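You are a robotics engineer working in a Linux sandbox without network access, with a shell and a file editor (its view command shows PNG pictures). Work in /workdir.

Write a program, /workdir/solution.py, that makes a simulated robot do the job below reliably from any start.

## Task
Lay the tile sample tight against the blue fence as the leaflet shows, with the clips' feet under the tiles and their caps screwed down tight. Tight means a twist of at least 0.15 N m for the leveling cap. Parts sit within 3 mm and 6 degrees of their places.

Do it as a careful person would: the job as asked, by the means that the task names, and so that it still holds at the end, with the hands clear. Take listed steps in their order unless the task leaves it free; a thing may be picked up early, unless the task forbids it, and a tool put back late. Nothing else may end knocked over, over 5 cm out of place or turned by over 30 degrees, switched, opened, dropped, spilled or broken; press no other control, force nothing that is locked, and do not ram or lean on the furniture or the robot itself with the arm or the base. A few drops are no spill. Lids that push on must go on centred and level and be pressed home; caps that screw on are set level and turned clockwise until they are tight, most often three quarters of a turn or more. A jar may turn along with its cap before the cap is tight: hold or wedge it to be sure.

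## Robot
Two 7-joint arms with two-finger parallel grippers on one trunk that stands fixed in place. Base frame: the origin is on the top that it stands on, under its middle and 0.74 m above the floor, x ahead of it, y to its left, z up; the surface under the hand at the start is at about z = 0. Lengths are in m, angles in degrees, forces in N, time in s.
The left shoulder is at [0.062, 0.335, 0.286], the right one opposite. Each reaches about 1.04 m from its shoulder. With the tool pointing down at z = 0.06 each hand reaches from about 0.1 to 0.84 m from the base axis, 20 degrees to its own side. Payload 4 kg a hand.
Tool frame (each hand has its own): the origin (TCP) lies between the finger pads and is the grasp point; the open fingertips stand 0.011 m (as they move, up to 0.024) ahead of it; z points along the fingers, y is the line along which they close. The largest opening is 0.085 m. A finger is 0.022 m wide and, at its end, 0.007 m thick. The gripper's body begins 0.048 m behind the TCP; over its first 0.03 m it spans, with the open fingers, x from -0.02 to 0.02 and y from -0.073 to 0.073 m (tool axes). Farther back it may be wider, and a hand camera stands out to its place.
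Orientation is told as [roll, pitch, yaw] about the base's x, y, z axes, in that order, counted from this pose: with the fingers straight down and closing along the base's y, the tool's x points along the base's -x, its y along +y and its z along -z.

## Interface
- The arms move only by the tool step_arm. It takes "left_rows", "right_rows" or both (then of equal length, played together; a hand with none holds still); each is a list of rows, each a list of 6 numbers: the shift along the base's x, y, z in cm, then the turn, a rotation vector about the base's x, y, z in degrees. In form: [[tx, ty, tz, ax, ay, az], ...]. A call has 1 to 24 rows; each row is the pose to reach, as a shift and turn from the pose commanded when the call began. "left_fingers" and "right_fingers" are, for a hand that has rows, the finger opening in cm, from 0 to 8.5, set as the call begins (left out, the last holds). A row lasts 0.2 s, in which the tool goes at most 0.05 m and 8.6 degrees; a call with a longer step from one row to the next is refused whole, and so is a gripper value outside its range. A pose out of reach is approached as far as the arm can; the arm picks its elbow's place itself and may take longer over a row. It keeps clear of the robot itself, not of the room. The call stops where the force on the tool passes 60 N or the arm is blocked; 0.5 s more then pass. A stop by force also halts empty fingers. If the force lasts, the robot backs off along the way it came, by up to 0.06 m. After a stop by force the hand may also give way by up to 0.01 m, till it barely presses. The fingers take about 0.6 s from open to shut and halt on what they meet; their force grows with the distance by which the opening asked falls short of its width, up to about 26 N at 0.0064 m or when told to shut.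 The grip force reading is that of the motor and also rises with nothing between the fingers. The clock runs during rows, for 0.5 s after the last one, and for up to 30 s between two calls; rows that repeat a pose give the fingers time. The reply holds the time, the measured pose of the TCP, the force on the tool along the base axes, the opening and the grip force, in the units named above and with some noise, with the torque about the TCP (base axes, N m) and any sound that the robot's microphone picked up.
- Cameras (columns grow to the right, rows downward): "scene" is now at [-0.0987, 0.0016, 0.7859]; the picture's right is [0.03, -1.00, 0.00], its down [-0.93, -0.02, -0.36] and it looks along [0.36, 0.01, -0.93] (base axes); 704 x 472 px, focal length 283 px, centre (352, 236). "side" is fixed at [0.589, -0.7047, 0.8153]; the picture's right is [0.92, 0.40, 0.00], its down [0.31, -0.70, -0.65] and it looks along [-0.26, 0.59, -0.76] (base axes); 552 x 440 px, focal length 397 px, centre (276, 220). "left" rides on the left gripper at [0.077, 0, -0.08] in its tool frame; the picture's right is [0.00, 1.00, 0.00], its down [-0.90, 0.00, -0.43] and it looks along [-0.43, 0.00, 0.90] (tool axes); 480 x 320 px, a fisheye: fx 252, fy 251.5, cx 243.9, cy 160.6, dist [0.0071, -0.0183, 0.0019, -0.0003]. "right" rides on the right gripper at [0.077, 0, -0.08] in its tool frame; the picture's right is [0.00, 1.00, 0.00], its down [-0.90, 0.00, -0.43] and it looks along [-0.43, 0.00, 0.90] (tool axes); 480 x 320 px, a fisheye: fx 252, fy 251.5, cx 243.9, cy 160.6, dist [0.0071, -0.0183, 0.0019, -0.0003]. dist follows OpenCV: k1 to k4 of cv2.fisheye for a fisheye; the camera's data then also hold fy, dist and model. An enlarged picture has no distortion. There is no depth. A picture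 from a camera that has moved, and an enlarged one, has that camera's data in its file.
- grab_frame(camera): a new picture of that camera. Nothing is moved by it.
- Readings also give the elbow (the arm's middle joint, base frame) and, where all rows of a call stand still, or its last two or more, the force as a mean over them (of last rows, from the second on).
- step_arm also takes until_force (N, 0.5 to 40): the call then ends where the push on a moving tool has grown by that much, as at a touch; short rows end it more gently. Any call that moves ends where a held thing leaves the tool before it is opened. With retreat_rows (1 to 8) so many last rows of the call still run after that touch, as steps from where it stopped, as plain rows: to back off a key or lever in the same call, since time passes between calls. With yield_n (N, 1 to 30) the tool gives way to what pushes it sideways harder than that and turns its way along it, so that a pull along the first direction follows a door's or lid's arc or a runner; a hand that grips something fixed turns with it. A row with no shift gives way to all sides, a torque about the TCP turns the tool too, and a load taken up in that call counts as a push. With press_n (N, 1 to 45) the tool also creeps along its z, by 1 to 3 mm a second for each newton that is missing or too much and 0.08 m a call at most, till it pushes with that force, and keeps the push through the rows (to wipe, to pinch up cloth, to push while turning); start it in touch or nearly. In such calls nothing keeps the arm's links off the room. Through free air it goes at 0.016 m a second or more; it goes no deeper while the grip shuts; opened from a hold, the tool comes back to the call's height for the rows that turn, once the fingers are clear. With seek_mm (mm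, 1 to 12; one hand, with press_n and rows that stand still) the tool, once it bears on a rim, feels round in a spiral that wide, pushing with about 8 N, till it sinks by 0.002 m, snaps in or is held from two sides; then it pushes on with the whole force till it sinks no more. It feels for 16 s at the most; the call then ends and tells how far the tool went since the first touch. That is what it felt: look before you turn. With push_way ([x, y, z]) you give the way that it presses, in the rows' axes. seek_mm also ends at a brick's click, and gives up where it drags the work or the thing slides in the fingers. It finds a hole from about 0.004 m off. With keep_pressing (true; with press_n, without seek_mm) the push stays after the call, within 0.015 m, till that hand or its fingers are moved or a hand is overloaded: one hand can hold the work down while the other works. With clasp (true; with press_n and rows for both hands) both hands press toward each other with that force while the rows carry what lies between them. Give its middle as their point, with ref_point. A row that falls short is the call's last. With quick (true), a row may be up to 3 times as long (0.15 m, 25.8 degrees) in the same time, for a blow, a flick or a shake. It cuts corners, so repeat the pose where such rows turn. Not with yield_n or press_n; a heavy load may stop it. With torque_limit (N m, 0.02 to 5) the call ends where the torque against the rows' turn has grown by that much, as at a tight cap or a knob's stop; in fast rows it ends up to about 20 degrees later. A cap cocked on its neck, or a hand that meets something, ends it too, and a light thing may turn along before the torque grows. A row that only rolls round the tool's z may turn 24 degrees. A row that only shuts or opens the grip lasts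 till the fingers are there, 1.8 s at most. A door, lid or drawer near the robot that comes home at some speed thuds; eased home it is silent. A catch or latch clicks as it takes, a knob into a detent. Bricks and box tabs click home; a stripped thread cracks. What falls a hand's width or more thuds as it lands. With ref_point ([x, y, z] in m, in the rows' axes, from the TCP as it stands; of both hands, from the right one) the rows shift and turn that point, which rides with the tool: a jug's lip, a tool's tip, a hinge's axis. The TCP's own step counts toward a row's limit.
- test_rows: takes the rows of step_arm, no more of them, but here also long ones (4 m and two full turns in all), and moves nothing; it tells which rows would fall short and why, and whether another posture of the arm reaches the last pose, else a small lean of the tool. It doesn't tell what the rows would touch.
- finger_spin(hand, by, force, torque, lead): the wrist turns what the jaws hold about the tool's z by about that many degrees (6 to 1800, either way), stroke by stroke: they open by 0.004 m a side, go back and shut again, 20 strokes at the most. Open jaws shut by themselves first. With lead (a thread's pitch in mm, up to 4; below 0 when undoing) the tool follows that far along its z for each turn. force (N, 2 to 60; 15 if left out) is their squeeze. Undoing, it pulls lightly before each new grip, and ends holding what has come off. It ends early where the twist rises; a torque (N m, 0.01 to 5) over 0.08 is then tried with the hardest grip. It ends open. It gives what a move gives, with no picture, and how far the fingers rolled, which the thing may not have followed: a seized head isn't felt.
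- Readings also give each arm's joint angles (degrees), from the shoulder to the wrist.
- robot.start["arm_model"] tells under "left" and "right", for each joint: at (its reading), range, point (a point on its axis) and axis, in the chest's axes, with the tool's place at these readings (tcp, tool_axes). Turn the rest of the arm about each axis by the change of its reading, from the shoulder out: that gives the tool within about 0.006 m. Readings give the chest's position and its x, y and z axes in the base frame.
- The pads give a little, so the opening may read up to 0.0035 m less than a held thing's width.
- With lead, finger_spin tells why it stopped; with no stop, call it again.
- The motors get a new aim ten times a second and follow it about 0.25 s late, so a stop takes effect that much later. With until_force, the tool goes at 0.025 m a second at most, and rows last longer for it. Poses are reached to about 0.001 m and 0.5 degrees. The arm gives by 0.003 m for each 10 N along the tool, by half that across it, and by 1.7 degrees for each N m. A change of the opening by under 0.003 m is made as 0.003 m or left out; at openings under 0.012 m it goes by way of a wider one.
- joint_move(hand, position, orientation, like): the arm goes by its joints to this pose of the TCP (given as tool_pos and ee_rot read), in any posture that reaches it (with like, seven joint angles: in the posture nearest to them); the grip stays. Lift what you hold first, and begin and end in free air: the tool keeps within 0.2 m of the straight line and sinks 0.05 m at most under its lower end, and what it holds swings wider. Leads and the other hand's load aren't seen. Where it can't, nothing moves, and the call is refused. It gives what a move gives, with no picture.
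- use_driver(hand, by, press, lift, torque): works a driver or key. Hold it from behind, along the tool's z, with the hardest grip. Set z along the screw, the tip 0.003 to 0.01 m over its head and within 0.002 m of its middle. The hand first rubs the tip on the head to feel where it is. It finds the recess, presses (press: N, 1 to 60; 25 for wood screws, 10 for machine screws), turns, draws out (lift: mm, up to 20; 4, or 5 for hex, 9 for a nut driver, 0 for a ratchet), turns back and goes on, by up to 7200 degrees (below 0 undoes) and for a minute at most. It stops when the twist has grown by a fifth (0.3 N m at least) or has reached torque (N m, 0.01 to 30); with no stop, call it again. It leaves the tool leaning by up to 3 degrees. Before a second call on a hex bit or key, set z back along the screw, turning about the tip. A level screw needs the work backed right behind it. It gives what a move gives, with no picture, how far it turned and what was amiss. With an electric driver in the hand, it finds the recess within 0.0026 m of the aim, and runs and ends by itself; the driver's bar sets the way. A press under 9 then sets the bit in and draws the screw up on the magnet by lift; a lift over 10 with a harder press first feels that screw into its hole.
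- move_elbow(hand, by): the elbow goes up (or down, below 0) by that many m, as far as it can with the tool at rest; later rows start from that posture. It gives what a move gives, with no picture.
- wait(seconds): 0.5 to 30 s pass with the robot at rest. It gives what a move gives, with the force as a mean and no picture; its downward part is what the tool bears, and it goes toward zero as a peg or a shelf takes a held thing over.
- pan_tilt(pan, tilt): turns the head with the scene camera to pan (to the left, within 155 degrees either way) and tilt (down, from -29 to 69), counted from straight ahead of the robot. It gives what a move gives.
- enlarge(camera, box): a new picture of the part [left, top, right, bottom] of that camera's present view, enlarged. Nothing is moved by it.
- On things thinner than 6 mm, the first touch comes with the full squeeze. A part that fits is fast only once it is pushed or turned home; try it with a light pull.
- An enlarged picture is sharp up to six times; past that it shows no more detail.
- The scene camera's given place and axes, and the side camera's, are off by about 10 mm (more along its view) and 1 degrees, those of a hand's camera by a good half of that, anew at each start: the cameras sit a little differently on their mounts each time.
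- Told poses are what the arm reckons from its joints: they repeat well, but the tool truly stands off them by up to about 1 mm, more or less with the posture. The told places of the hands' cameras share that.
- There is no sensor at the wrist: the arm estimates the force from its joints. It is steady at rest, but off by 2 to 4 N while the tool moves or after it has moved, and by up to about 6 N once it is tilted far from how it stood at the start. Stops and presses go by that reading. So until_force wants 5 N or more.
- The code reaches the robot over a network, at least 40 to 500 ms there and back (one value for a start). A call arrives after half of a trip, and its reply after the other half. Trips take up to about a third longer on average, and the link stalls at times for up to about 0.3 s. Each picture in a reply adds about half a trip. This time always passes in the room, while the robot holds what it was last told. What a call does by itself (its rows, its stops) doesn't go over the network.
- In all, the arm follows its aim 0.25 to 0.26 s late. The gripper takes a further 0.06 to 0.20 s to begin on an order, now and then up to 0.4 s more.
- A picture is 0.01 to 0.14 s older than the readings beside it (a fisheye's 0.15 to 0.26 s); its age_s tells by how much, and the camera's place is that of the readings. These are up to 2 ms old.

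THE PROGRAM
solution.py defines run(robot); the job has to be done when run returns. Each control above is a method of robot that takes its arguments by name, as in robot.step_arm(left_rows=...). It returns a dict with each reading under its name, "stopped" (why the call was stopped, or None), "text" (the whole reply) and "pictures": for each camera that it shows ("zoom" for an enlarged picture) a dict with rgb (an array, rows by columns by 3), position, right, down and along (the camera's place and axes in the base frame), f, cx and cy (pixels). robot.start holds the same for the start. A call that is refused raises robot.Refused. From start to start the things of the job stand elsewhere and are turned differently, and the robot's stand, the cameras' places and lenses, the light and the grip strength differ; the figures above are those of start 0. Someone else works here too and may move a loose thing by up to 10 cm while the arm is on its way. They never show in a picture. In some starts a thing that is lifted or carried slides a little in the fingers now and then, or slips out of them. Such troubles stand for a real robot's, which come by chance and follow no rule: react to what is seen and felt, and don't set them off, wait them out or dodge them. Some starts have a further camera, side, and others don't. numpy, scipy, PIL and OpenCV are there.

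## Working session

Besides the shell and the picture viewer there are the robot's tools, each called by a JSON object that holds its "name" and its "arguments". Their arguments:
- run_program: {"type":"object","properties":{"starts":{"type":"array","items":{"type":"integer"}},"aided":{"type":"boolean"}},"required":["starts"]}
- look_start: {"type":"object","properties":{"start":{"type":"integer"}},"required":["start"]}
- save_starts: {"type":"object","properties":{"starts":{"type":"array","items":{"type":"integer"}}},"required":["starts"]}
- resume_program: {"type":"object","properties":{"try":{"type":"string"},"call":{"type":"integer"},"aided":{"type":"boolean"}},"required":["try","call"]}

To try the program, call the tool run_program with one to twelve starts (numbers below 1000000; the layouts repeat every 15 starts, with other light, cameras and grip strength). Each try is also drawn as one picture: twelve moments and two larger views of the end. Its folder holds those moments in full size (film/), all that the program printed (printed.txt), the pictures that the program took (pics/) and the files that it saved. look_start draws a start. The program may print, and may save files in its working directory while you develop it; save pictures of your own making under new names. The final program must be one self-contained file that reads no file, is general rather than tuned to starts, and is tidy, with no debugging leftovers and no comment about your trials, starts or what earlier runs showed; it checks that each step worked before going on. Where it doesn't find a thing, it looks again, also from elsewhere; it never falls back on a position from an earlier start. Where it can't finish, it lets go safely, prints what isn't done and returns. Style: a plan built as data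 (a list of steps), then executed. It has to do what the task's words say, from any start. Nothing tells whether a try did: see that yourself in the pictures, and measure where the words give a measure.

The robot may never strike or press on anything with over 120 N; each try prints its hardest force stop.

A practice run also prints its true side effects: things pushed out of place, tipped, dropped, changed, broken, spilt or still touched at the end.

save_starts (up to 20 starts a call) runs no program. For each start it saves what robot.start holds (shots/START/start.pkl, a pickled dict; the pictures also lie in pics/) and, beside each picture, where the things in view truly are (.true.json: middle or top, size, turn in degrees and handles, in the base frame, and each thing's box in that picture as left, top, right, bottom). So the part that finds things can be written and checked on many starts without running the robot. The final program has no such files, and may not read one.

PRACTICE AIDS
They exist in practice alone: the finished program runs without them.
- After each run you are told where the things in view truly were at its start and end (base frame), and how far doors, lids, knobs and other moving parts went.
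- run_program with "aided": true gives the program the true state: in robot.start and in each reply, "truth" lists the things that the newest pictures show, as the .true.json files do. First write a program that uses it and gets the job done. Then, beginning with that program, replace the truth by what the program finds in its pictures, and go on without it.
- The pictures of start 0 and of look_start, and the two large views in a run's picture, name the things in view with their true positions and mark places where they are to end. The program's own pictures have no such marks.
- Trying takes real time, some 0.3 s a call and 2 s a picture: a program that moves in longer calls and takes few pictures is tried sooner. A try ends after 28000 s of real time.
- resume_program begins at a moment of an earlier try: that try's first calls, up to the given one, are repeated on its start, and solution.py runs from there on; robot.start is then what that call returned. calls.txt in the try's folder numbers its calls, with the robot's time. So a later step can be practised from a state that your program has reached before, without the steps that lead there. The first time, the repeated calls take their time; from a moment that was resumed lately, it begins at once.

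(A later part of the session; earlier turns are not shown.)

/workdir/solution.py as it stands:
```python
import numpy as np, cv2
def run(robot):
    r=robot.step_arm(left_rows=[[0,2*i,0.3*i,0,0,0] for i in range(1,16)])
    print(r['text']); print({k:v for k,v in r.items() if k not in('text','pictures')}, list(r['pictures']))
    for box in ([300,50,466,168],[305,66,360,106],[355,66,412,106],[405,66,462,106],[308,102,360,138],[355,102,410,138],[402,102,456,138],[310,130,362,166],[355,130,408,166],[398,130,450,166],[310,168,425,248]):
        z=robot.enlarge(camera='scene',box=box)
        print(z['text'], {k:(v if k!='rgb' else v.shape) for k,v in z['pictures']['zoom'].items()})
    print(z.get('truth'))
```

View /workdir/v/a.png

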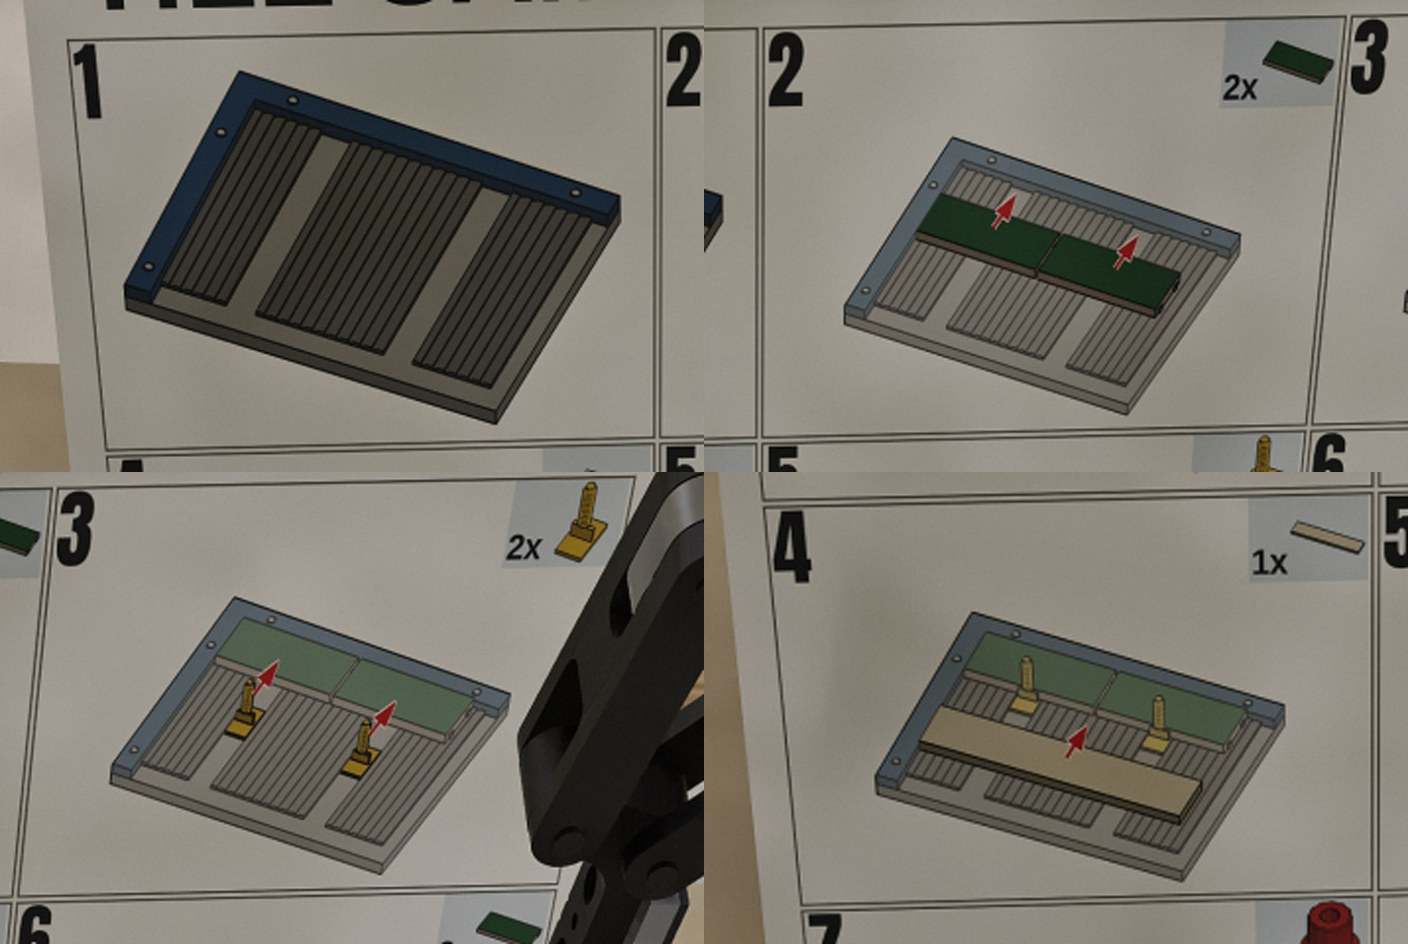

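View /workdir/v/b.png

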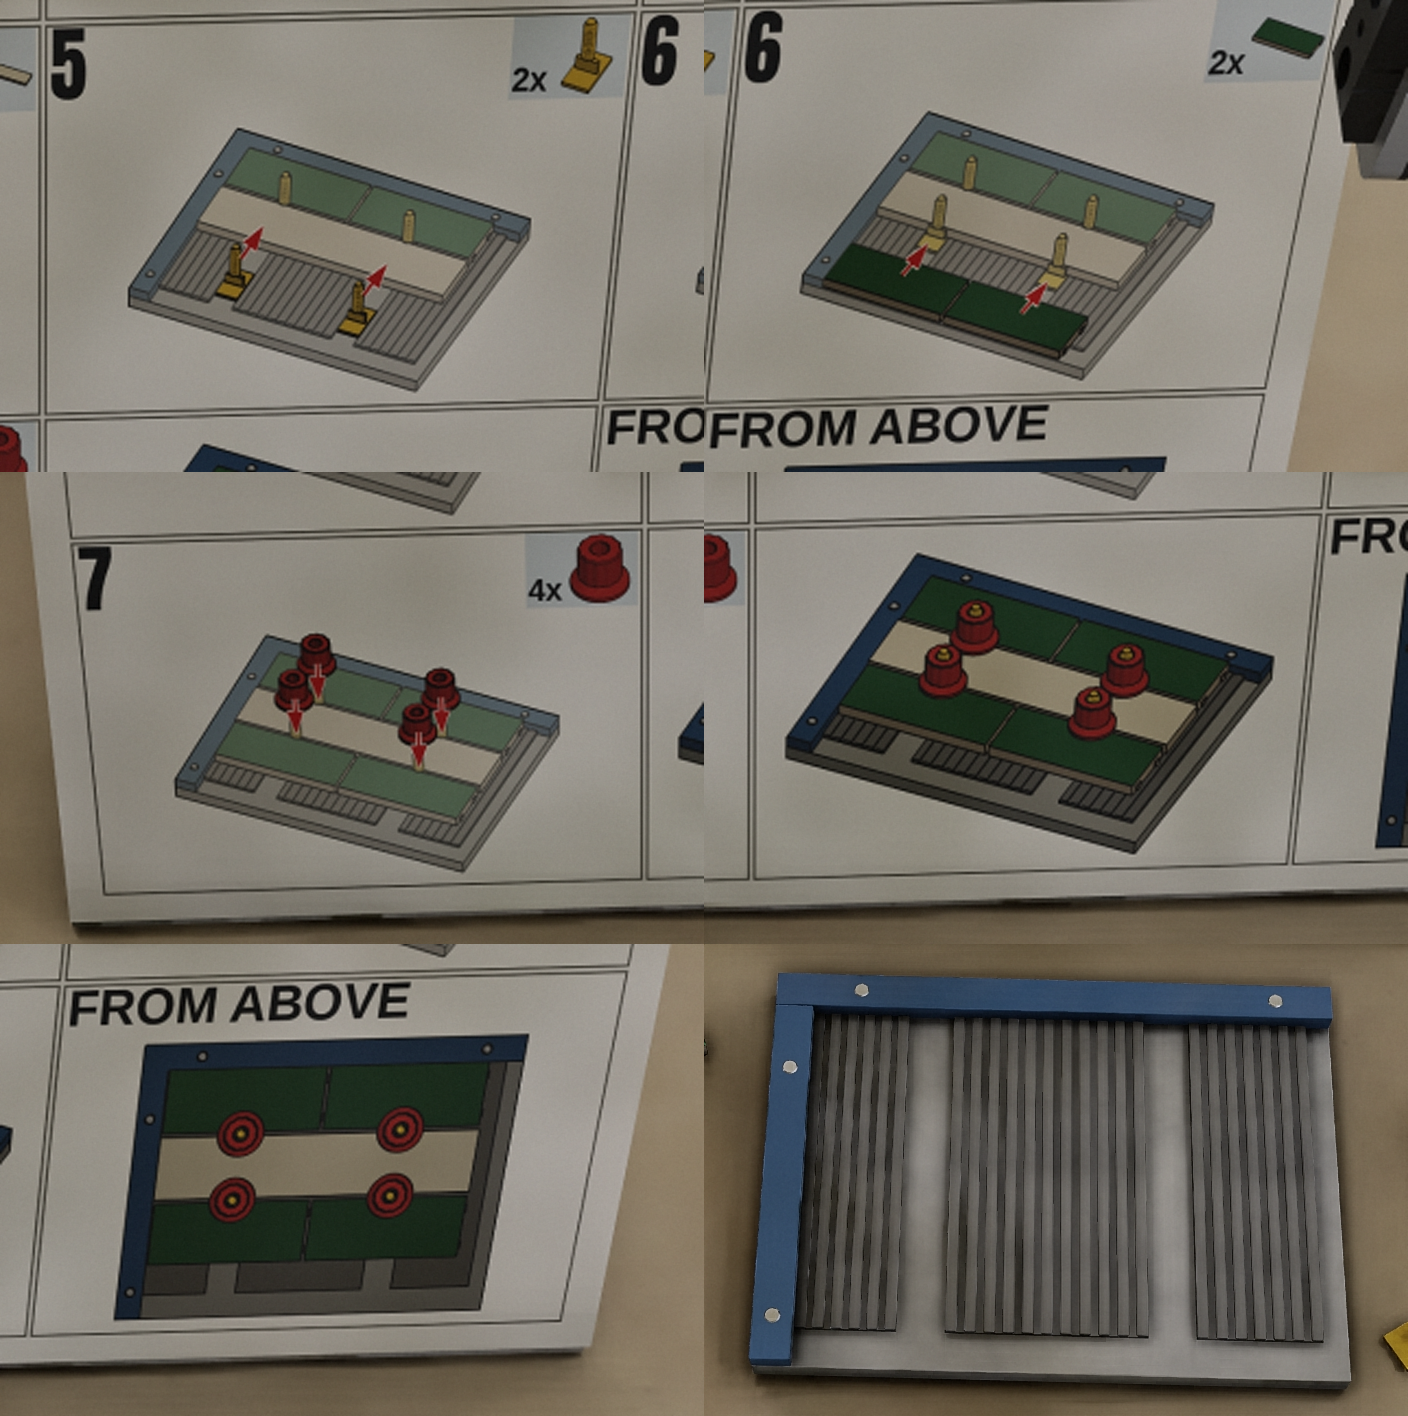

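```bash
cd /workdir; mkdir -p dev; cat > dev/base.py <<'E'
import numpy as np, cv2, pickle
from scipy.spatial.transform import Rotation as Rot
R0=np.diag([-1.,1,-1])
def Rz(a): return Rot.from_euler('z',a,degrees=True).as_matrix()
def rpy(r): return Rot.from_euler('xyz',r,degrees=True).as_matrix()@R0
class Dev:
    def __init__(s,robot):
        s.robot=robot; s.r=robot.start; s.log=[]
    def pose(s,h): return np.array(s.r[h+'_tool_pos']), rpy(s.r[h+'_ee_rot'])
    def step(s,h,rows,fingers=None,**kw):
        kw[h+'_rows']=[[float(x) for x in r] for r in rows]
        if fingers is not None: kw[h+'_fingers']=fingers*100
        s.r=s.robot.step_arm(**kw)
        if s.r['stopped']: print('  stopped:',s.r['stopped'])
        return s.r
    def move(s,h,p=None,R=None,fingers=None,v=0.04,w=8,**kw):
        p0,Ra=s.pose(h)
        p=p0 if p is None else np.array(p,float); R=Ra if R is None else R
        rv=np.degrees(Rot.from_matrix(R@Ra.T).as_rotvec()); d=p-p0
        n=int(max(1,np.ceil(np.linalg.norm(d)/v),np.ceil(np.linalg.norm(rv)/w)))
        while n>0:
            m=min(n,24)
            r=s.step(h,[np.r_[d*100,rv]*(i+1)/n for i in range(m)],fingers,**kw)
            if r['stopped']: break
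            d=d*(1-m/n); rv=rv*(1-m/n); n-=m
        return s.r
    def show(s,h,tag=''):
        r=s.r; print(tag,r['time_s'],r[h+'_tool_pos'],r[h+'_ee_rot'],'F',r[h+'_force'],'T',r[h+'_torque'],'gap',r[h+'_finger_gap'],r[h+'_finger_force'],'q',r[h+'_joint angles'])
    def snap(s,h,box=None,tag=''):
        z=s.robot.grab_frame(camera=h) if box is None else s.robot.enlarge(camera=h,box=[float(b) for b in box])
        pic=list(z['pictures'].values())[0]
        s.log.append(dict(tag=tag,cam=h,pic=pic,r={k:v for k,v in s.r.items() if k not in('pictures','text')},keys=list(z)))
        return pic
    def zoom_at(s,h,P,half,tag=''):
        p,R=s.pose(h); c=p+R@[0.077,0,-0.08]
        A=R@np.array([[0,1,0],[-.9026,0,-.4305],[-.4305,0,.9026]]).T
        v=A.T@(np.array(P)-c); r=np.hypot(v[0],v[1]); th=np.arctan2(r,v[2])
        u=np.array([243.9,160.6])+252*th*v[:2]/max(r,1e-9)
        return s.snap(h,[u[0]-half*1.5,u[1]-half,u[0]+half*1.5,u[1]+half],tag)
    def save(s,n='log.pkl'): pickle.dump(s.log,open(n,'wb'))
E
cat dev/base.py - > solution.py <<'E'
def run(robot):
    d=Dev(robot)
    d.move('left',[0.40,0.33,0.30])
    # cap and clip close
    d.move('right',[0.36,-0.40,0.10]); d.show('right')
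    d.snap('right',tag='r')
    d.zoom_at('right',[0.333,-0.413,0.02],45,'clip')
    d.zoom_at('right',[0.358,-0.362,0.014],45,'cap')
    print(d.log[-1]['keys'], {k:v for k,v in d.log[-1]['pic'].items() if k!='rgb'})
    d.move('right',[0.30,-0.45,0.08]); d.show('right')
    d.zoom_at('right',[0.333,-0.413,0.02],40,'clip')
    d.zoom_at('right',[0.337,-0.501,0.02],40,'clip')
    d.zoom_at('right',[0.433,-0.493,0.014],30,'cap')
    d.move('right',[0.36,-0.33,0.09],rpy([0,0,-90])); d.show('right')
    d.zoom_at('right',[0.333,-0.413,0.02],35,'clip')
    d.zoom_at('right',[0.337,-0.501,0.02],30,'clip')
    d.move('right',[0.33,-0.06,0.16],rpy([0,0,0])); d.show('right')
    d.snap('right',tag='board')
    d.snap('right',[0,0,480,320],tag='board')
    d.move('right',[0.33,-0.35,0.25])
    d.move('left',[0.33,0.30,0.10]); d.show('left')
    d.snap('left',tag='l')
    d.zoom_at('left',[0.378,0.373,0.005],70,'tile')
    d.zoom_at('left',[0.362,0.198,0.005],70,'tile')
    d.move('left',[0.45,0.28,0.06],rpy([0,0,0])); d.show('left')
    d.zoom_at('left',[0.36,0.43-0.11,0.005],50,'tile end')
    d.zoom_at('left',[0.39,0.145,0.005],40,'tile end')
    d.zoom_at('left',[0.335,0.25,0.005],50,'tile end')
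    d.zoom_at('left',[0.48,0.18,0.005],50,'long end')
    d.save()
E
```

```text
(no output)
```

{"name": "run_program", "arguments": {"starts": [0]}}

```text
start 0: the program crashed; ended at 11 s after 12 calls; force stops 0; side effects: none; picture: runs/003_start0/film.png
truly, at the start (base frame, m): short green floor tile middle [0.076, 0.124, 0.005], turned -131.0 degrees; short green floor tile middle [0.235, 0.364, 0.005], turned -106.0 degrees; short green floor tile middle [0.362, 0.198, 0.005], turned -61.0 degrees; short green floor tile middle [0.378, 0.373, 0.005], turned -70.0 degrees; long cream floor tile middle [0.493, 0.304, 0.005], turned -97.0 degrees; leveling clip middle [0.07, -0.129, 0.023], turned 156.0 degrees; leveling clip middle [0.216, -0.241, 0.023], turned -148.0 degrees; leveling clip middle [0.333, -0.413, 0.023], turned -95.0 degrees; leveling clip middle [0.337, -0.501, 0.023], turned -113.0 degrees; leveling cap middle [0.331, -0.273, 0.014], turned -64.0 degrees; leveling cap middle [0.25, -0.322, 0.014], turned 96.0 degrees; leveling cap middle [0.358, -0.362, 0.014], turned -165.0 degrees; leveling cap middle [0.433, -0.493, 0.014], turned 101.0 degrees; tile leaflet middle [0.561, -0.084, 0.133], turned -86.0 degrees
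truly, at the end (base frame, m): short green floor tile middle [0.076, 0.124, 0.005], turned -131.0 degrees; short green floor tile middle [0.235, 0.364, 0.005], turned -106.0 degrees; short green floor tile middle [0.362, 0.198, 0.005], turned -61.0 degrees; short green floor tile middle [0.378, 0.373, 0.005], turned -70.0 degrees; long cream floor tile middle [0.493, 0.304, 0.005], turned -97.0 degrees; leveling clip middle [0.07, -0.129, 0.023], turned 156.0 degrees; leveling clip middle [0.216, -0.241, 0.023], turned -148.0 degrees; leveling clip middle [0.333, -0.413, 0.023], turned -95.0 degrees; leveling clip middle [0.337, -0.501, 0.023], turned -113.0 degrees; leveling cap middle [0.331, -0.273, 0.014], turned -64.0 degrees; leveling cap middle [0.25, -0.322, 0.014], turned 96.0 degrees; leveling cap middle [0.358, -0.362, 0.014], turned -165.0 degrees; leveling cap middle [0.433, -0.493, 0.014], turned 101.0 degrees; tile leaflet middle [0.561, -0.084, 0.133], turned -86.0 degrees
 4.9 [0.3594, -0.3997, 0.0997] [0.2, 0.0, 0.0] F [0.6, 0.0, -1.5] T [0.05, 0.1, 0.05] gap 0.0853 0.0 q [112.2, -52.2, 96.0, 130.5, 62.1, 62.5, 126.4]
['stopped', 'text', '3.27 times; it has an f, cx and cy of its own', 'pictures'] {'position': array([ 0.2826, -0.4003,  0.1791]), 'right': array([ 7.e-04,  1.e+00, -1.e-04]), 'down': array([ 9.024e-01, -5.000e-04,  4.309e-01]), 'along': array([ 4.309e-01, -4.000e-04, -9.024e-01]), 'f': 824.9, 'cx': 54.7, 'cy': 255.7, 'age_s': 0.192}
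 6.9 [0.3003, -0.4506, 0.08] [0.1, -0.1, 0.0] F [1.1, 0.6, 0.0] T [-0.02, 0.17, 0.03] gap 0.0853 0.0 q [98.1, -53.8, 95.5, 138.5, 67.5, 60.3, 131.2]
 10.6 [0.3606, -0.3299, 0.0907] [-0.1, -0.2, -90.0] F [-0.9, -0.6, -0.5] T [0.11, -0.27, 0.08] gap 0.0853 0.1 q [131.7, -36.1, 116.9, 132.1, 51.2, 42.5, 37.8]
Traceback (most recent call last):
  File "solution.py", line 56, in run
    d.zoom_at('right',[0.337,-0.501,0.02],30,'clip')
    ~~~~~~~~~^^^^^^^^^^^^^^^^^^^^^^^^^^^^^^^^^^^^^^^
  File "solution.py", line 39, in zoom_at
    return s.snap(h,[u[0]-half*1.5,u[1]-half,u[0]+half*1.5,u[1]+half],tag)
           ~~~~~~^^^^^^^^^^^^^^^^^^^^^^^^^^^^^^^^^^^^^^^^^^^^^^^^^^^^^^^^^
  File "solution.py", line 30, in snap
    z=s.robot.grab_frame(camera=h) if box is None else s.robot.enlarge(camera=h,box=[float(b) for b in box])
                                                       ~~~~~~~~~~~~~~~^^^^^^^^^^^^^^^^^^^^^^^^^^^^^^^^^^^^^^
Refused: 335.81923413586514 is not a number from 0 to 320
```

```bash
cd /workdir; python3 - <<'E'
for f in ('dev/base.py','solution.py'):
    s=open(f).read()
    s=s.replace("        return s.snap(h,[u[0]-half*1.5","        u=np.clip(u,[half*1.5,half],[480-half*1.5,320-half])\n        return s.snap(h,[u[0]-half*1.5")
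    open(f,'w').write(s)
E
cat > dev/mont.py <<'E'
import sys,cv2,numpy as np,pickle
def mont(ims,out,cols=3,w=None):
    if w: ims=[cv2.resize(i,(w,int(i.shape[0]*w/i.shape[1])),interpolation=cv2.INTER_AREA if w<i.shape[1] else cv2.INTER_CUBIC) for i in ims]
    H=max(i.shape[0] for i in ims); W=max(i.shape[1] for i in ims)
    rows=(len(ims)+cols-1)//cols
    M=np.zeros((rows*H,cols*W,3),np.uint8)
    for k,i in enumerate(ims): M[k//cols*H:k//cols*H+i.shape[0],k%cols*W:k%cols*W+i.shape[1]]=i
    cv2.imwrite(out,M)
def lab(im,t):
    im=np.ascontiguousarray(im).copy(); cv2.putText(im,str(t),(4,16),0,.5,(255,0,255),1,cv2.LINE_AA); return im
if __name__=='__main__':
    L=pickle.load(open(sys.argv[1],'rb'))
    idx=eval(sys.argv[2]) if len(sys.argv)>2 else range(len(L))
    mont([lab(L[i]['pic']['rgb'][:,:,::-1],f"{i} {L[i]['tag']}") for i in idx],'v/a.png',int(sys.argv[3]) if len(sys.argv)>3 else 3,int(sys.argv[4]) if len(sys.argv)>4 else None)
E
```

```text
(no output)
```

{"name": "run_program", "arguments": {"starts": [0], "aided": true}}

```text
start 0: the program ran to its end; ended at 23 s after 25 calls; force stops 0; side effects: none; picture: runs/004_start0/film.png
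truly, at the start (base frame, m): short green floor tile middle [0.076, 0.124, 0.005], turned -131.0 degrees; short green floor tile middle [0.235, 0.364, 0.005], turned -106.0 degrees; short green floor tile middle [0.362, 0.198, 0.005], turned -61.0 degrees; short green floor tile middle [0.378, 0.373, 0.005], turned -70.0 degrees; long cream floor tile middle [0.493, 0.304, 0.005], turned -97.0 degrees; leveling clip middle [0.07, -0.129, 0.023], turned 156.0 degrees; leveling clip middle [0.216, -0.241, 0.023], turned -148.0 degrees; leveling clip middle [0.333, -0.413, 0.023], turned -95.0 degrees; leveling clip middle [0.337, -0.501, 0.023], turned -113.0 degrees; leveling cap middle [0.331, -0.273, 0.014], turned -64.0 degrees; leveling cap middle [0.25, -0.322, 0.014], turned 96.0 degrees; leveling cap middle [0.358, -0.362, 0.014], turned -165.0 degrees; leveling cap middle [0.433, -0.493, 0.014], turned 101.0 degrees; tile leaflet middle [0.561, -0.084, 0.133], turned -86.0 degrees
truly, at the end (base frame, m): short green floor tile middle [0.076, 0.124, 0.005], turned -131.0 degrees; short green floor tile middle [0.235, 0.364, 0.005], turned -106.0 degrees; short green floor tile middle [0.362, 0.198, 0.005], turned -61.0 degrees; short green floor tile middle [0.378, 0.373, 0.005], turned -70.0 degrees; long cream floor tile middle [0.493, 0.304, 0.005], turned -97.0 degrees; leveling clip middle [0.07, -0.129, 0.023], turned 156.0 degrees; leveling clip middle [0.216, -0.241, 0.023], turned -148.0 degrees; leveling clip middle [0.333, -0.413, 0.023], turned -95.0 degrees; leveling clip middle [0.337, -0.501, 0.023], turned -113.0 degrees; leveling cap middle [0.331, -0.273, 0.014], turned -64.0 degrees; leveling cap middle [0.25, -0.322, 0.014], turned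 96.0 degrees; leveling cap middle [0.358, -0.362, 0.014], turned -165.0 degrees; leveling cap middle [0.433, -0.493, 0.014], turned 101.0 degrees; tile leaflet middle [0.561, -0.084, 0.133], turned -86.0 degrees
 5.1 [0.3591, -0.4001, 0.0995] [0.1, 0.0, 0.0] F [0.4, -0.1, -1.8] T [0.05, 0.07, 0.07] gap 0.0853 0.1 q [112.1, -52.1, 96.0, 130.5, 62.1, 62.4, 126.4]
['stopped', 'text', '3.27 times; it has an f, cx and cy of its own', 'truth', 'pictures'] {'position': array([ 0.2826, -0.4006,  0.179 ]), 'right': array([ 5.e-04,  1.e+00, -2.e-04]), 'down': array([ 9.024e-01, -3.000e-04,  4.310e-01]), 'along': array([ 4.310e-01, -4.000e-04, -9.024e-01]), 'f': 824.9, 'cx': 51.8, 'cy': 253.8, 'age_s': 0.212}
 6.8 [0.3005, -0.45, 0.0806] [0.2, -0.2, 0.0] F [1.1, 0.9, 0.1] T [-0.05, 0.1, -0.01] gap 0.0853 0.0 q [98.0, -54.3, 94.8, 138.4, 67.5, 60.9, 131.0]
 10.7 [0.3607, -0.3299, 0.0904] [-0.3, 0.1, -89.9] F [-1.6, 0.2, -0.9] T [0.0, -0.39, 0.11] gap 0.0853 0.1 q [131.6, -36.2, 117.0, 131.9, 50.8, 42.5, 38.5]
 14.3 [0.3294, -0.0598, 0.1594] [0.0, 0.1, -0.1] F [0.0, -0.2, -1.6] T [-0.04, -0.23, -0.07] gap 0.0853 0.0 q [173.2, -47.5, 97.5, 113.0, 51.2, 69.4, 83.9]
 19.8 [0.3294, 0.2998, 0.0997] [0.0, 0.0, 0.0] F [-1.5, 0.3, 1.0] T [-0.06, -0.2, 0.07] gap 0.0853 0.0 q [-17.0, 20.1, -28.6, 134.2, 19.6, 29.4, 152.6]
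 22.1 [0.4507, 0.2802, 0.0599] [0.0, 0.1, 0.0] F [-1.6, 1.7, 1.9] T [-0.42, -0.28, 0.05] gap 0.0853 0.0 q [-10.0, 36.1, -24.2, 114.7, 25.2, 34.4, 148.8]
```

View /workdir/v/b.png

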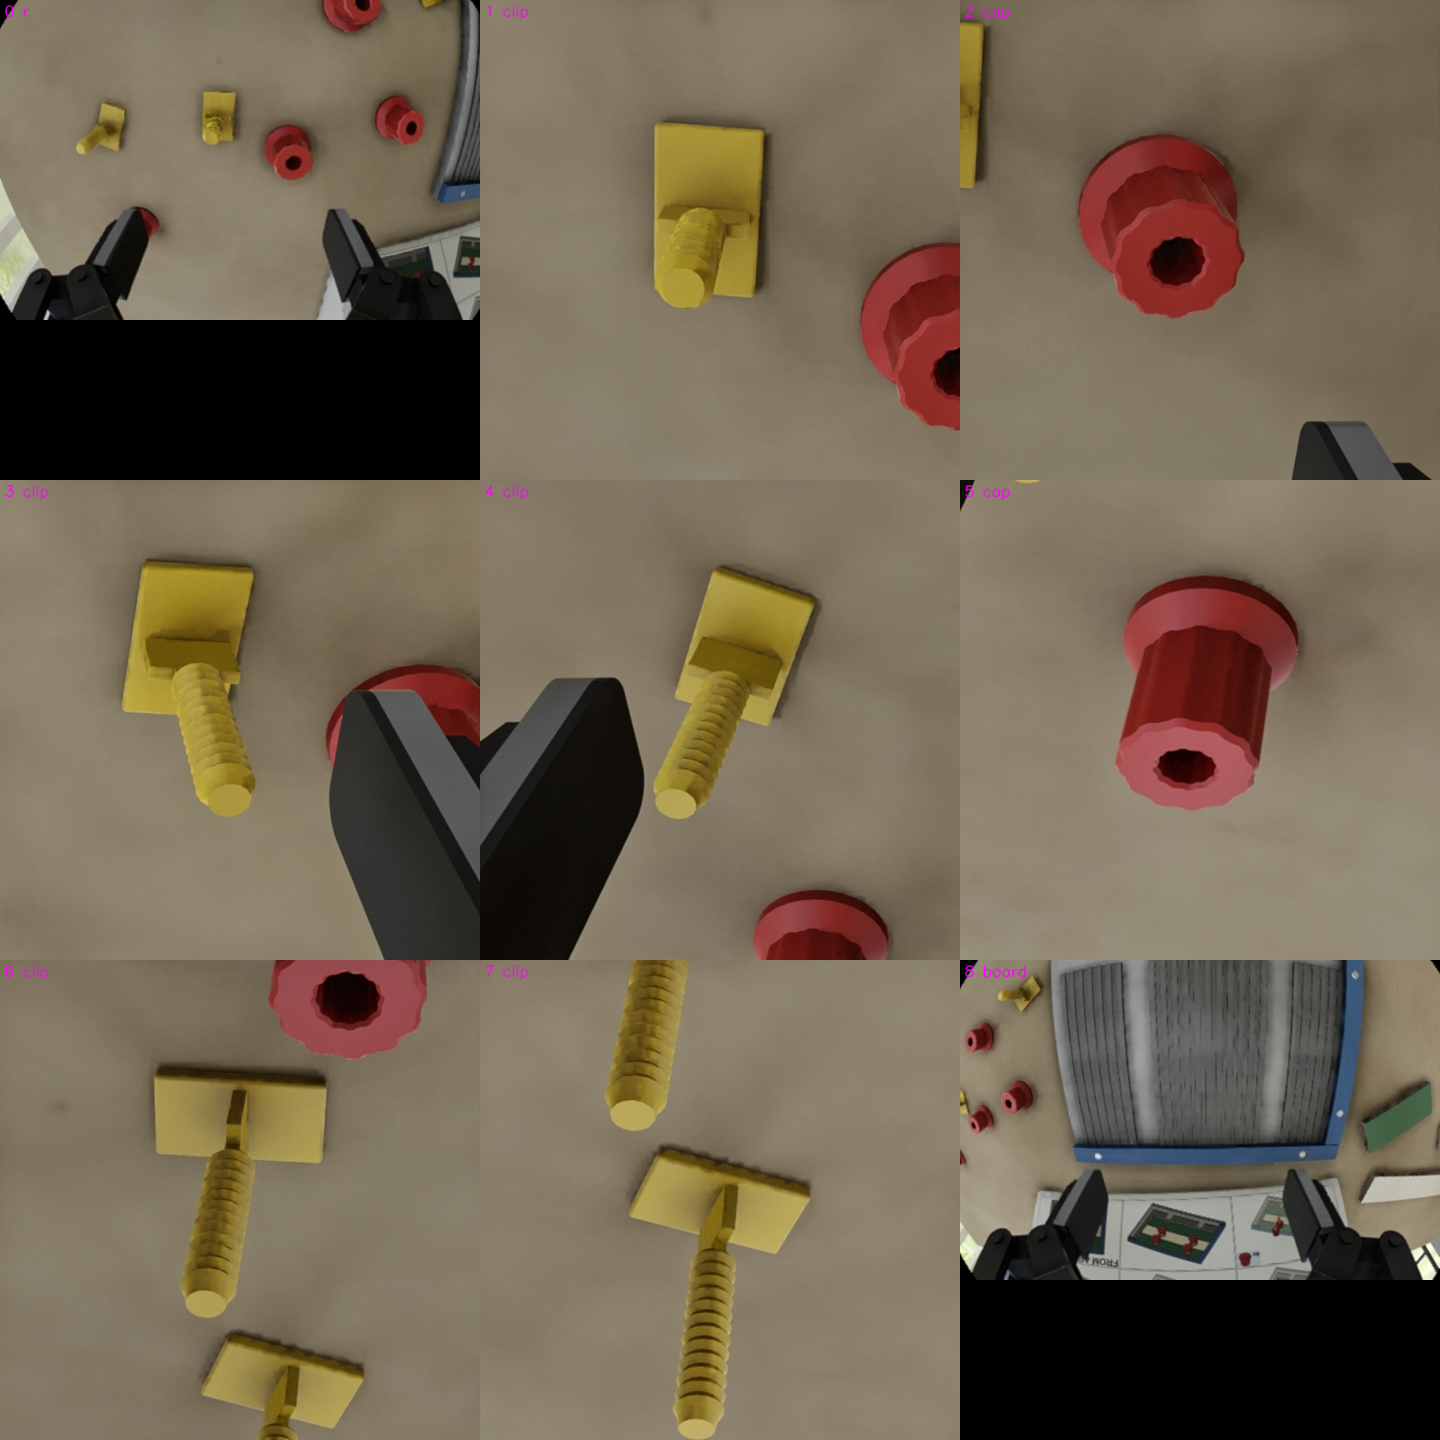

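View /workdir/v/a.png

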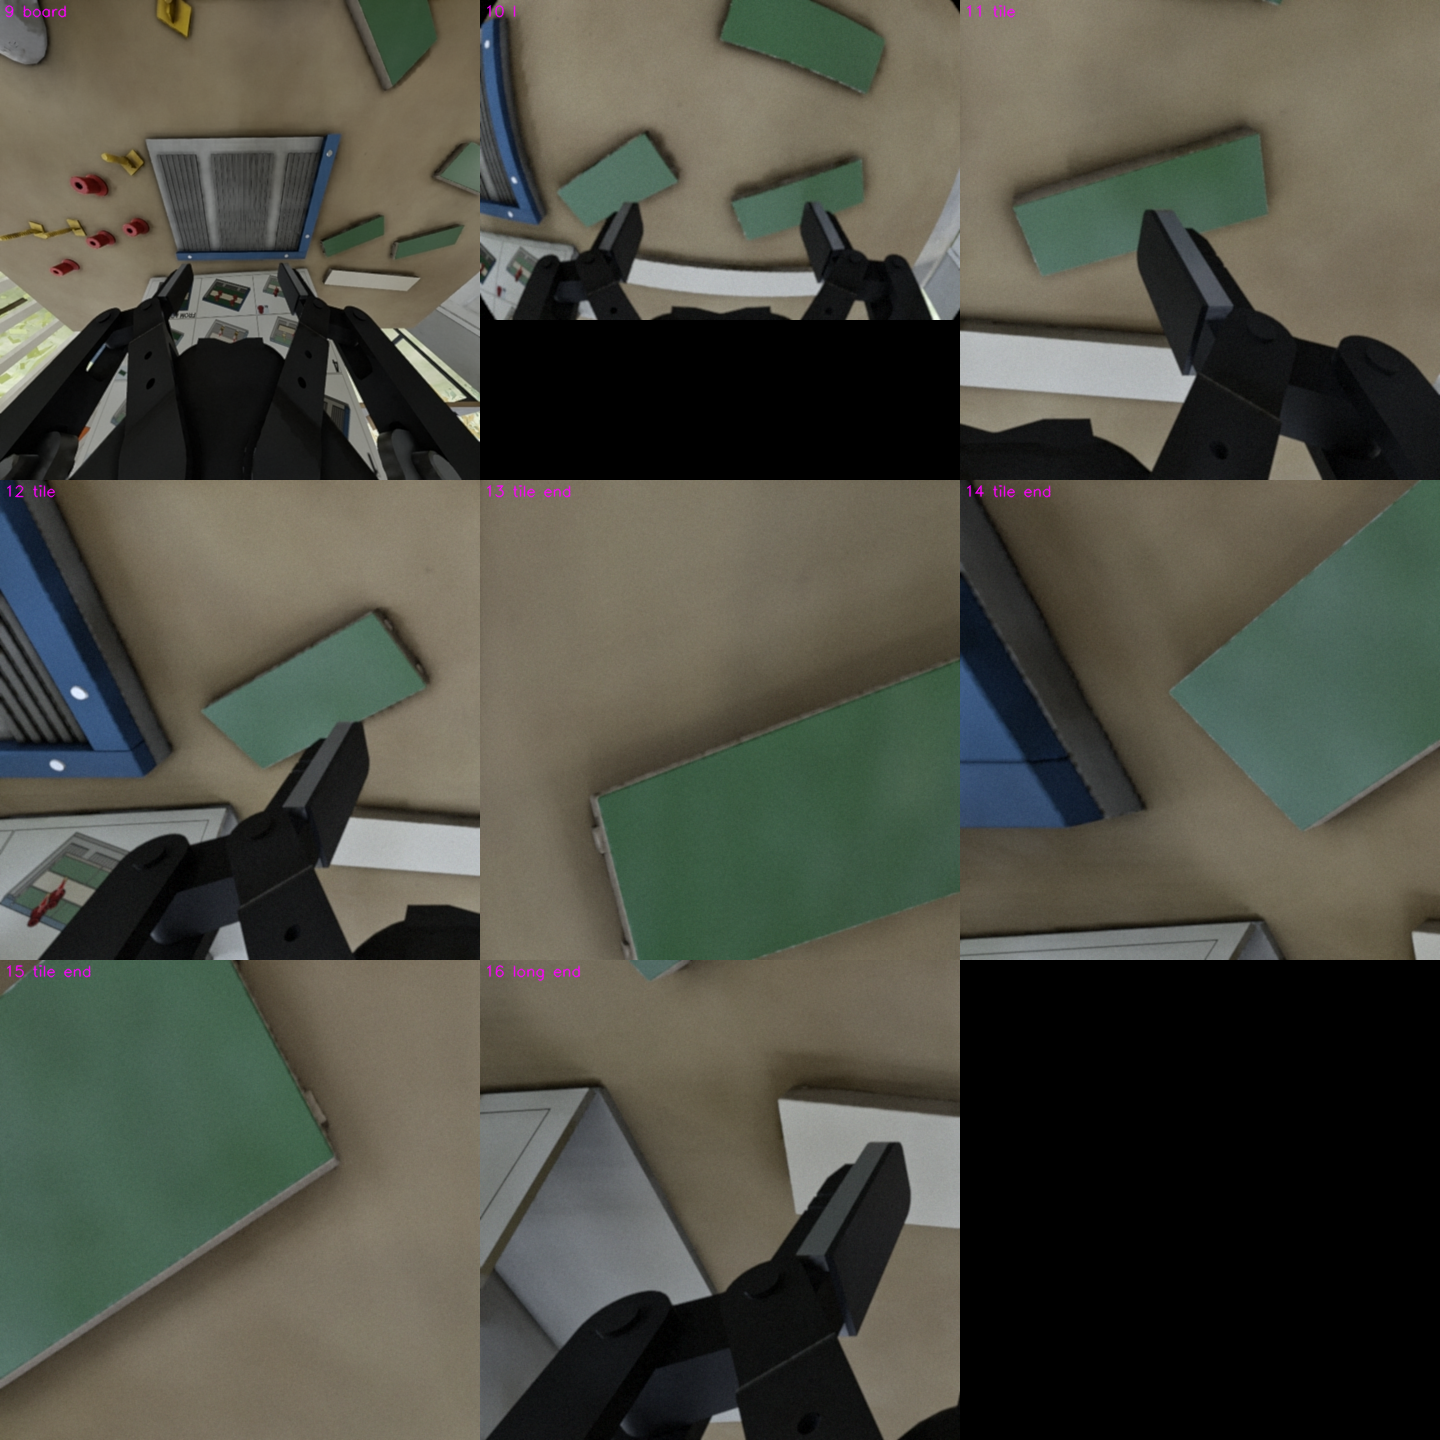

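```bash
cd /workdir; cat >> dev/mont.py <<'E'
E
python3 - <<'E'
import json,numpy as np
c=json.load(open('runs/002_start0/pics/013_zoom.json'))
def bp(u,v,z):
    d=np.array(c['along'])+np.array(c['right'])*(u-c['cx'])/c['f']+np.array(c['down'])*(v-c['cy'])/c['f']
    p=np.array(c['position']); return (p+d*(z-p[2])/d[2]).round(4)
for n,u,v in [('s0',1275,1001),('s1',862,990),('s2',790,1067),('s3',772,1315),('inner corner',813,1005),('outer',778,973),('back right',1331,988),('front left',751,1359),('front right',1350,1381)]:
    print(n,bp(u-704,v-944,0.025))
c=json.load(open('start0/pics/000_scene.json'))
print(bp(346,305,0),bp(346,272,0.0),bp(346,272,0.25))
E
cat dev/base.py - > solution.py <<'E'
def run(robot):
    d=Dev(robot)
    d.move('left',[0.35,0.45,0.30])
    S=[[0.392,-0.18,0.025],[0.398,0.04,0.025],[0.355,0.078,0.025],[0.228,0.08,0.025]]
    def still(h): d.step(h,[[0]*6]*2)
    def view(h,yaw,z,c=(0.31,-0.04),tilt=0):
        R=Rz(yaw)@rpy([0,tilt,0])
        a=R@[-.35,0,.937]; cam=np.r_[c,0.025]-a*z
        d.move(h,cam-R@[0.077,0,-0.08],R); still(h); d.show(h); d.snap(h,tag=f'{yaw} {z} {tilt}')
    d.move('right',[0.33,-0.1,0.28])
    for yaw,z,tilt in [(0,.3,0),(0,.22,0),(-45,.26,0),(-90,.3,0),(-90,.24,10),(-135,.3,10),(-180,.34,15),(-90,.3,0),(0,.25,-15),(30,.25,15)]:
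        view('right',yaw,z,tilt=tilt)
    # detail views
    for p,yaw,T in [([0.24,-0.10,0.10],0,[[0.205,-0.13,0.015],[0.20,-0.2,0.01]]),([0.22,0.02,0.10],0,[[0.205,0.01,0.015],[0.2,0.08,0.02]]),([0.35,0.02,0.10],0,[[0.385,0.01,0.015],[0.385,0.07,0.02]]),([0.35,-0.14,0.10],0,[[0.385,-0.13,0.015],[0.39,-0.2,0.02]]),([0.17,-0.12,0.06],0,[[0.205,-0.13,0.015],[0.20,-0.2,0.01]])]:
        d.move('right',p,rpy([0,0,yaw])); still('right')
        for t in T: d.zoom_at('right',t,45,'detail')
    d.move('right',[0.3,-0.15,0.25])
    d.move('right',[0.33,-0.45,0.30],rpy([0,0,0]))
    d.move('left',[0.33,0.05,0.28])
    for yaw,z,tilt in [(0,.3,0),(0,.22,0),(45,.26,0),(90,.3,0),(90,.24,10),(135,.3,10),(180,.34,15),(90,.3,0),(0,.25,-15)]:
        view('left',yaw,z,tilt=tilt)
    d.save()
E
```

```text
s0 [ 0.3976 -0.1506  0.025 ]
s1 [0.3987 0.0692 0.025 ]
s2 [0.3507 0.1046 0.025 ]
s3 [0.2105 0.1045 0.025 ]
inner corner [0.3887 0.0948 0.025 ]
outer [0.4082 0.1147 0.025 ]
back right [ 0.4065 -0.1808  0.025 ]
front left [0.1871 0.1132 0.025 ]
front right [ 0.1832 -0.1781  0.025 ]
[0.0048 0.0206 0.    ] [0.0966 0.0237 0.    ] [0.0345 0.0167 0.25  ]
```

{"name": "run_program", "arguments": {"starts": [0], "aided": true}}

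```text
start 0: the program ran to its end; ended at 89 s after 82 calls; force stops 0; side effects: none; picture: runs/005_start0/film.png
truly, at the start (base frame, m): short green floor tile middle [0.076, 0.124, 0.005], turned -131.0 degrees; short green floor tile middle [0.235, 0.364, 0.005], turned -106.0 degrees; short green floor tile middle [0.362, 0.198, 0.005], turned -61.0 degrees; short green floor tile middle [0.378, 0.373, 0.005], turned -70.0 degrees; long cream floor tile middle [0.493, 0.304, 0.005], turned -97.0 degrees; leveling clip middle [0.07, -0.129, 0.023], turned 156.0 degrees; leveling clip middle [0.216, -0.241, 0.023], turned -148.0 degrees; leveling clip middle [0.333, -0.413, 0.023], turned -95.0 degrees; leveling clip middle [0.337, -0.501, 0.023], turned -113.0 degrees; leveling cap middle [0.331, -0.273, 0.014], turned -64.0 degrees; leveling cap middle [0.25, -0.322, 0.014], turned 96.0 degrees; leveling cap middle [0.358, -0.362, 0.014], turned -165.0 degrees; leveling cap middle [0.433, -0.493, 0.014], turned 101.0 degrees; tile leaflet middle [0.561, -0.084, 0.133], turned -86.0 degrees
truly, at the end (base frame, m): short green floor tile middle [0.076, 0.124, 0.005], turned -131.0 degrees; short green floor tile middle [0.235, 0.364, 0.005], turned -106.0 degrees; short green floor tile middle [0.362, 0.198, 0.005], turned -61.0 degrees; short green floor tile middle [0.378, 0.373, 0.005], turned -70.0 degrees; long cream floor tile middle [0.493, 0.304, 0.005], turned -97.0 degrees; leveling clip middle [0.07, -0.129, 0.023], turned 156.0 degrees; leveling clip middle [0.216, -0.241, 0.023], turned -148.0 degrees; leveling clip middle [0.333, -0.413, 0.023], turned -95.0 degrees; leveling clip middle [0.337, -0.501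, 0.023], turned -113.0 degrees; leveling cap middle [0.331, -0.273, 0.014], turned -64.0 degrees; leveling cap middle [0.25, -0.322, 0.014], turned 96.0 degrees; leveling cap middle [0.358, -0.362, 0.014], turned -165.0 degrees; leveling cap middle [0.433, -0.493, 0.014], turned 101.0 degrees; tile leaflet middle [0.561, -0.084, 0.133], turned -86.0 degrees
1.3, 47.4, 73.8, 68.4]
 15.6 [0.2982, -0.0366, 0.2035] [0.9, 0.2, -23.2] F [0.1, 0.8, -1.5] T [-0.33, -0.23, -0.11] gap 0.0853 0.0 q [175.4, -40.9, 95.0, 110.4, 43.8, 70.7, 61.2]
 19.3 [0.3105, -0.0582, 0.1688] [0.1, 9.8, -90.3] F [0.0, -0.7, -1.4] T [0.13, 0.03, 0.1] gap 0.0853 0.0 q [166.6, -29.6, 108.8, 121.1, 32.4, 44.6, 13.8]
 22.4 [0.3047, -0.0453, 0.2281] [0.0, 10.2, -134.7] F [-0.9, -0.3, -2.3] T [0.14, -0.23, -0.04] gap 0.0853 0.1 q [169.1, -15.6, 109.9, 116.6, 22.3, 49.8, -25.2]
 25.6 [0.2889, -0.0397, 0.2666] [-0.1, 15.3, -179.8] F [1.1, 0.7, -3.1] T [0.02, -0.03, -0.1] gap 0.0853 0.1 q [175.1, -16.8, 99.6, 112.0, 35.0, 65.0, -89.4]
 29.4 [0.3037, -0.0209, 0.2394] [2.7, 4.8, -119.4] F [-0.1, -0.4, -1.4] T [0.1, -0.23, 0.12] gap 0.0853 0.1 q [175.1, -37.9, 90.7, 107.8, 44.6, 73.3, -36.6]
 31.5 [0.3043, -0.021, 0.2392] [3.1, 4.7, -116.8] F [1.0, -0.1, -1.2] T [0.12, 0.05, 0.01] gap 0.0853 0.0 q [175.3, -38.4, 90.4, 107.7, 45.2, 73.8, -34.6]
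 36.3 [0.327, -0.0237, 0.1975] [-2.3, 10.9, -20.9] F [-0.5, -0.2, -1.4] T [-0.14, -0.22, -0.1] gap 0.0853 0.1 q [175.4, -53.3, 93.8, 99.2, 42.8, 79.8, 70.6]
 61.5 [0.2828, -0.0399, 0.2263] [0.0, 0.0, 0.0] F [-1.7, 1.2, 2.2] T [-0.29, -0.13, -0.04] gap 0.0853 0.0 q [21.3, 33.1, -59.0, 94.5, 29.9, 69.8, 93.0]
 65.3 [0.3097, -0.0394, 0.1511] [0.0, 0.0, 0.0] F [-2.8, 0.3, 0.3] T [-0.24, -0.42, -0.05] gap 0.0853 0.1 q [22.4, 39.9, -53.7, 98.8, 36.4, 60.5, 91.3]
 68.5 [0.3008, -0.0506, 0.1886] [0.0, 0.0, 45.1] F [-2.5, 1.0, 0.6] T [-0.22, -0.28, -0.05] gap 0.0853 0.1 q [29.4, 32.9, -43.6, 94.9, 25.0, 62.4, 54.6]
 71.6 [0.3091, -0.0681, 0.2263] [0.1, 0.1, 89.6] F [-2.0, 0.4, 0.3] T [-0.2, -0.31, -0.1] gap 0.0853 0.0 q [36.9, 29.6, -32.6, 87.6, 16.6, 67.7, 18.0]
 74.1 [0.3104, -0.0217, 0.1688] [-0.3, 9.7, 90.2] F [-1.8, 0.8, 0.1] T [-0.15, -0.44, 0.0] gap 0.0853 0.1 q [16.5, 28.9, -47.3, 108.4, 23.2, 44.6, 15.5]
 77.2 [0.3044, -0.0345, 0.2277] [0.2, 10.3, 134.9] F [-1.2, 2.0, 0.5] T [-0.32, -0.24, -0.11] gap 0.0853 0.1 q [31.2, 19.1, -34.2, 103.8, 17.5, 51.5, -27.8]
 80.3 [0.2891, -0.0398, 0.266] [-0.1, 14.8, -179.9] F [-0.5, 0.7, 2.3] T [-0.18, 0.02, -0.15] gap 0.0853 0.1 q [50.4, 17.0, -22.7, 97.6, 23.1, 63.9, -81.9]
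 84.7 [0.3101, -0.0681, 0.2268] [0.0, 0.1, 90.3] F [-1.7, 0.1, 1.7] T [-0.14, -0.15, -0.04] gap 0.0853 0.1 q [30.2, 32.7, -44.5, 87.3, 23.8, 69.7, 11.3]
 89.0 [0.26, -0.0401, 0.1713] [-0.1, -15.0, 0.0] F [-0.6, 0.7, 2.1] T [-0.2, -0.12, 0.16] gap 0.0853 0.1 q [31.6, 34.5, -59.6, 108.7, 51.6, 63.0, 64.9]
```

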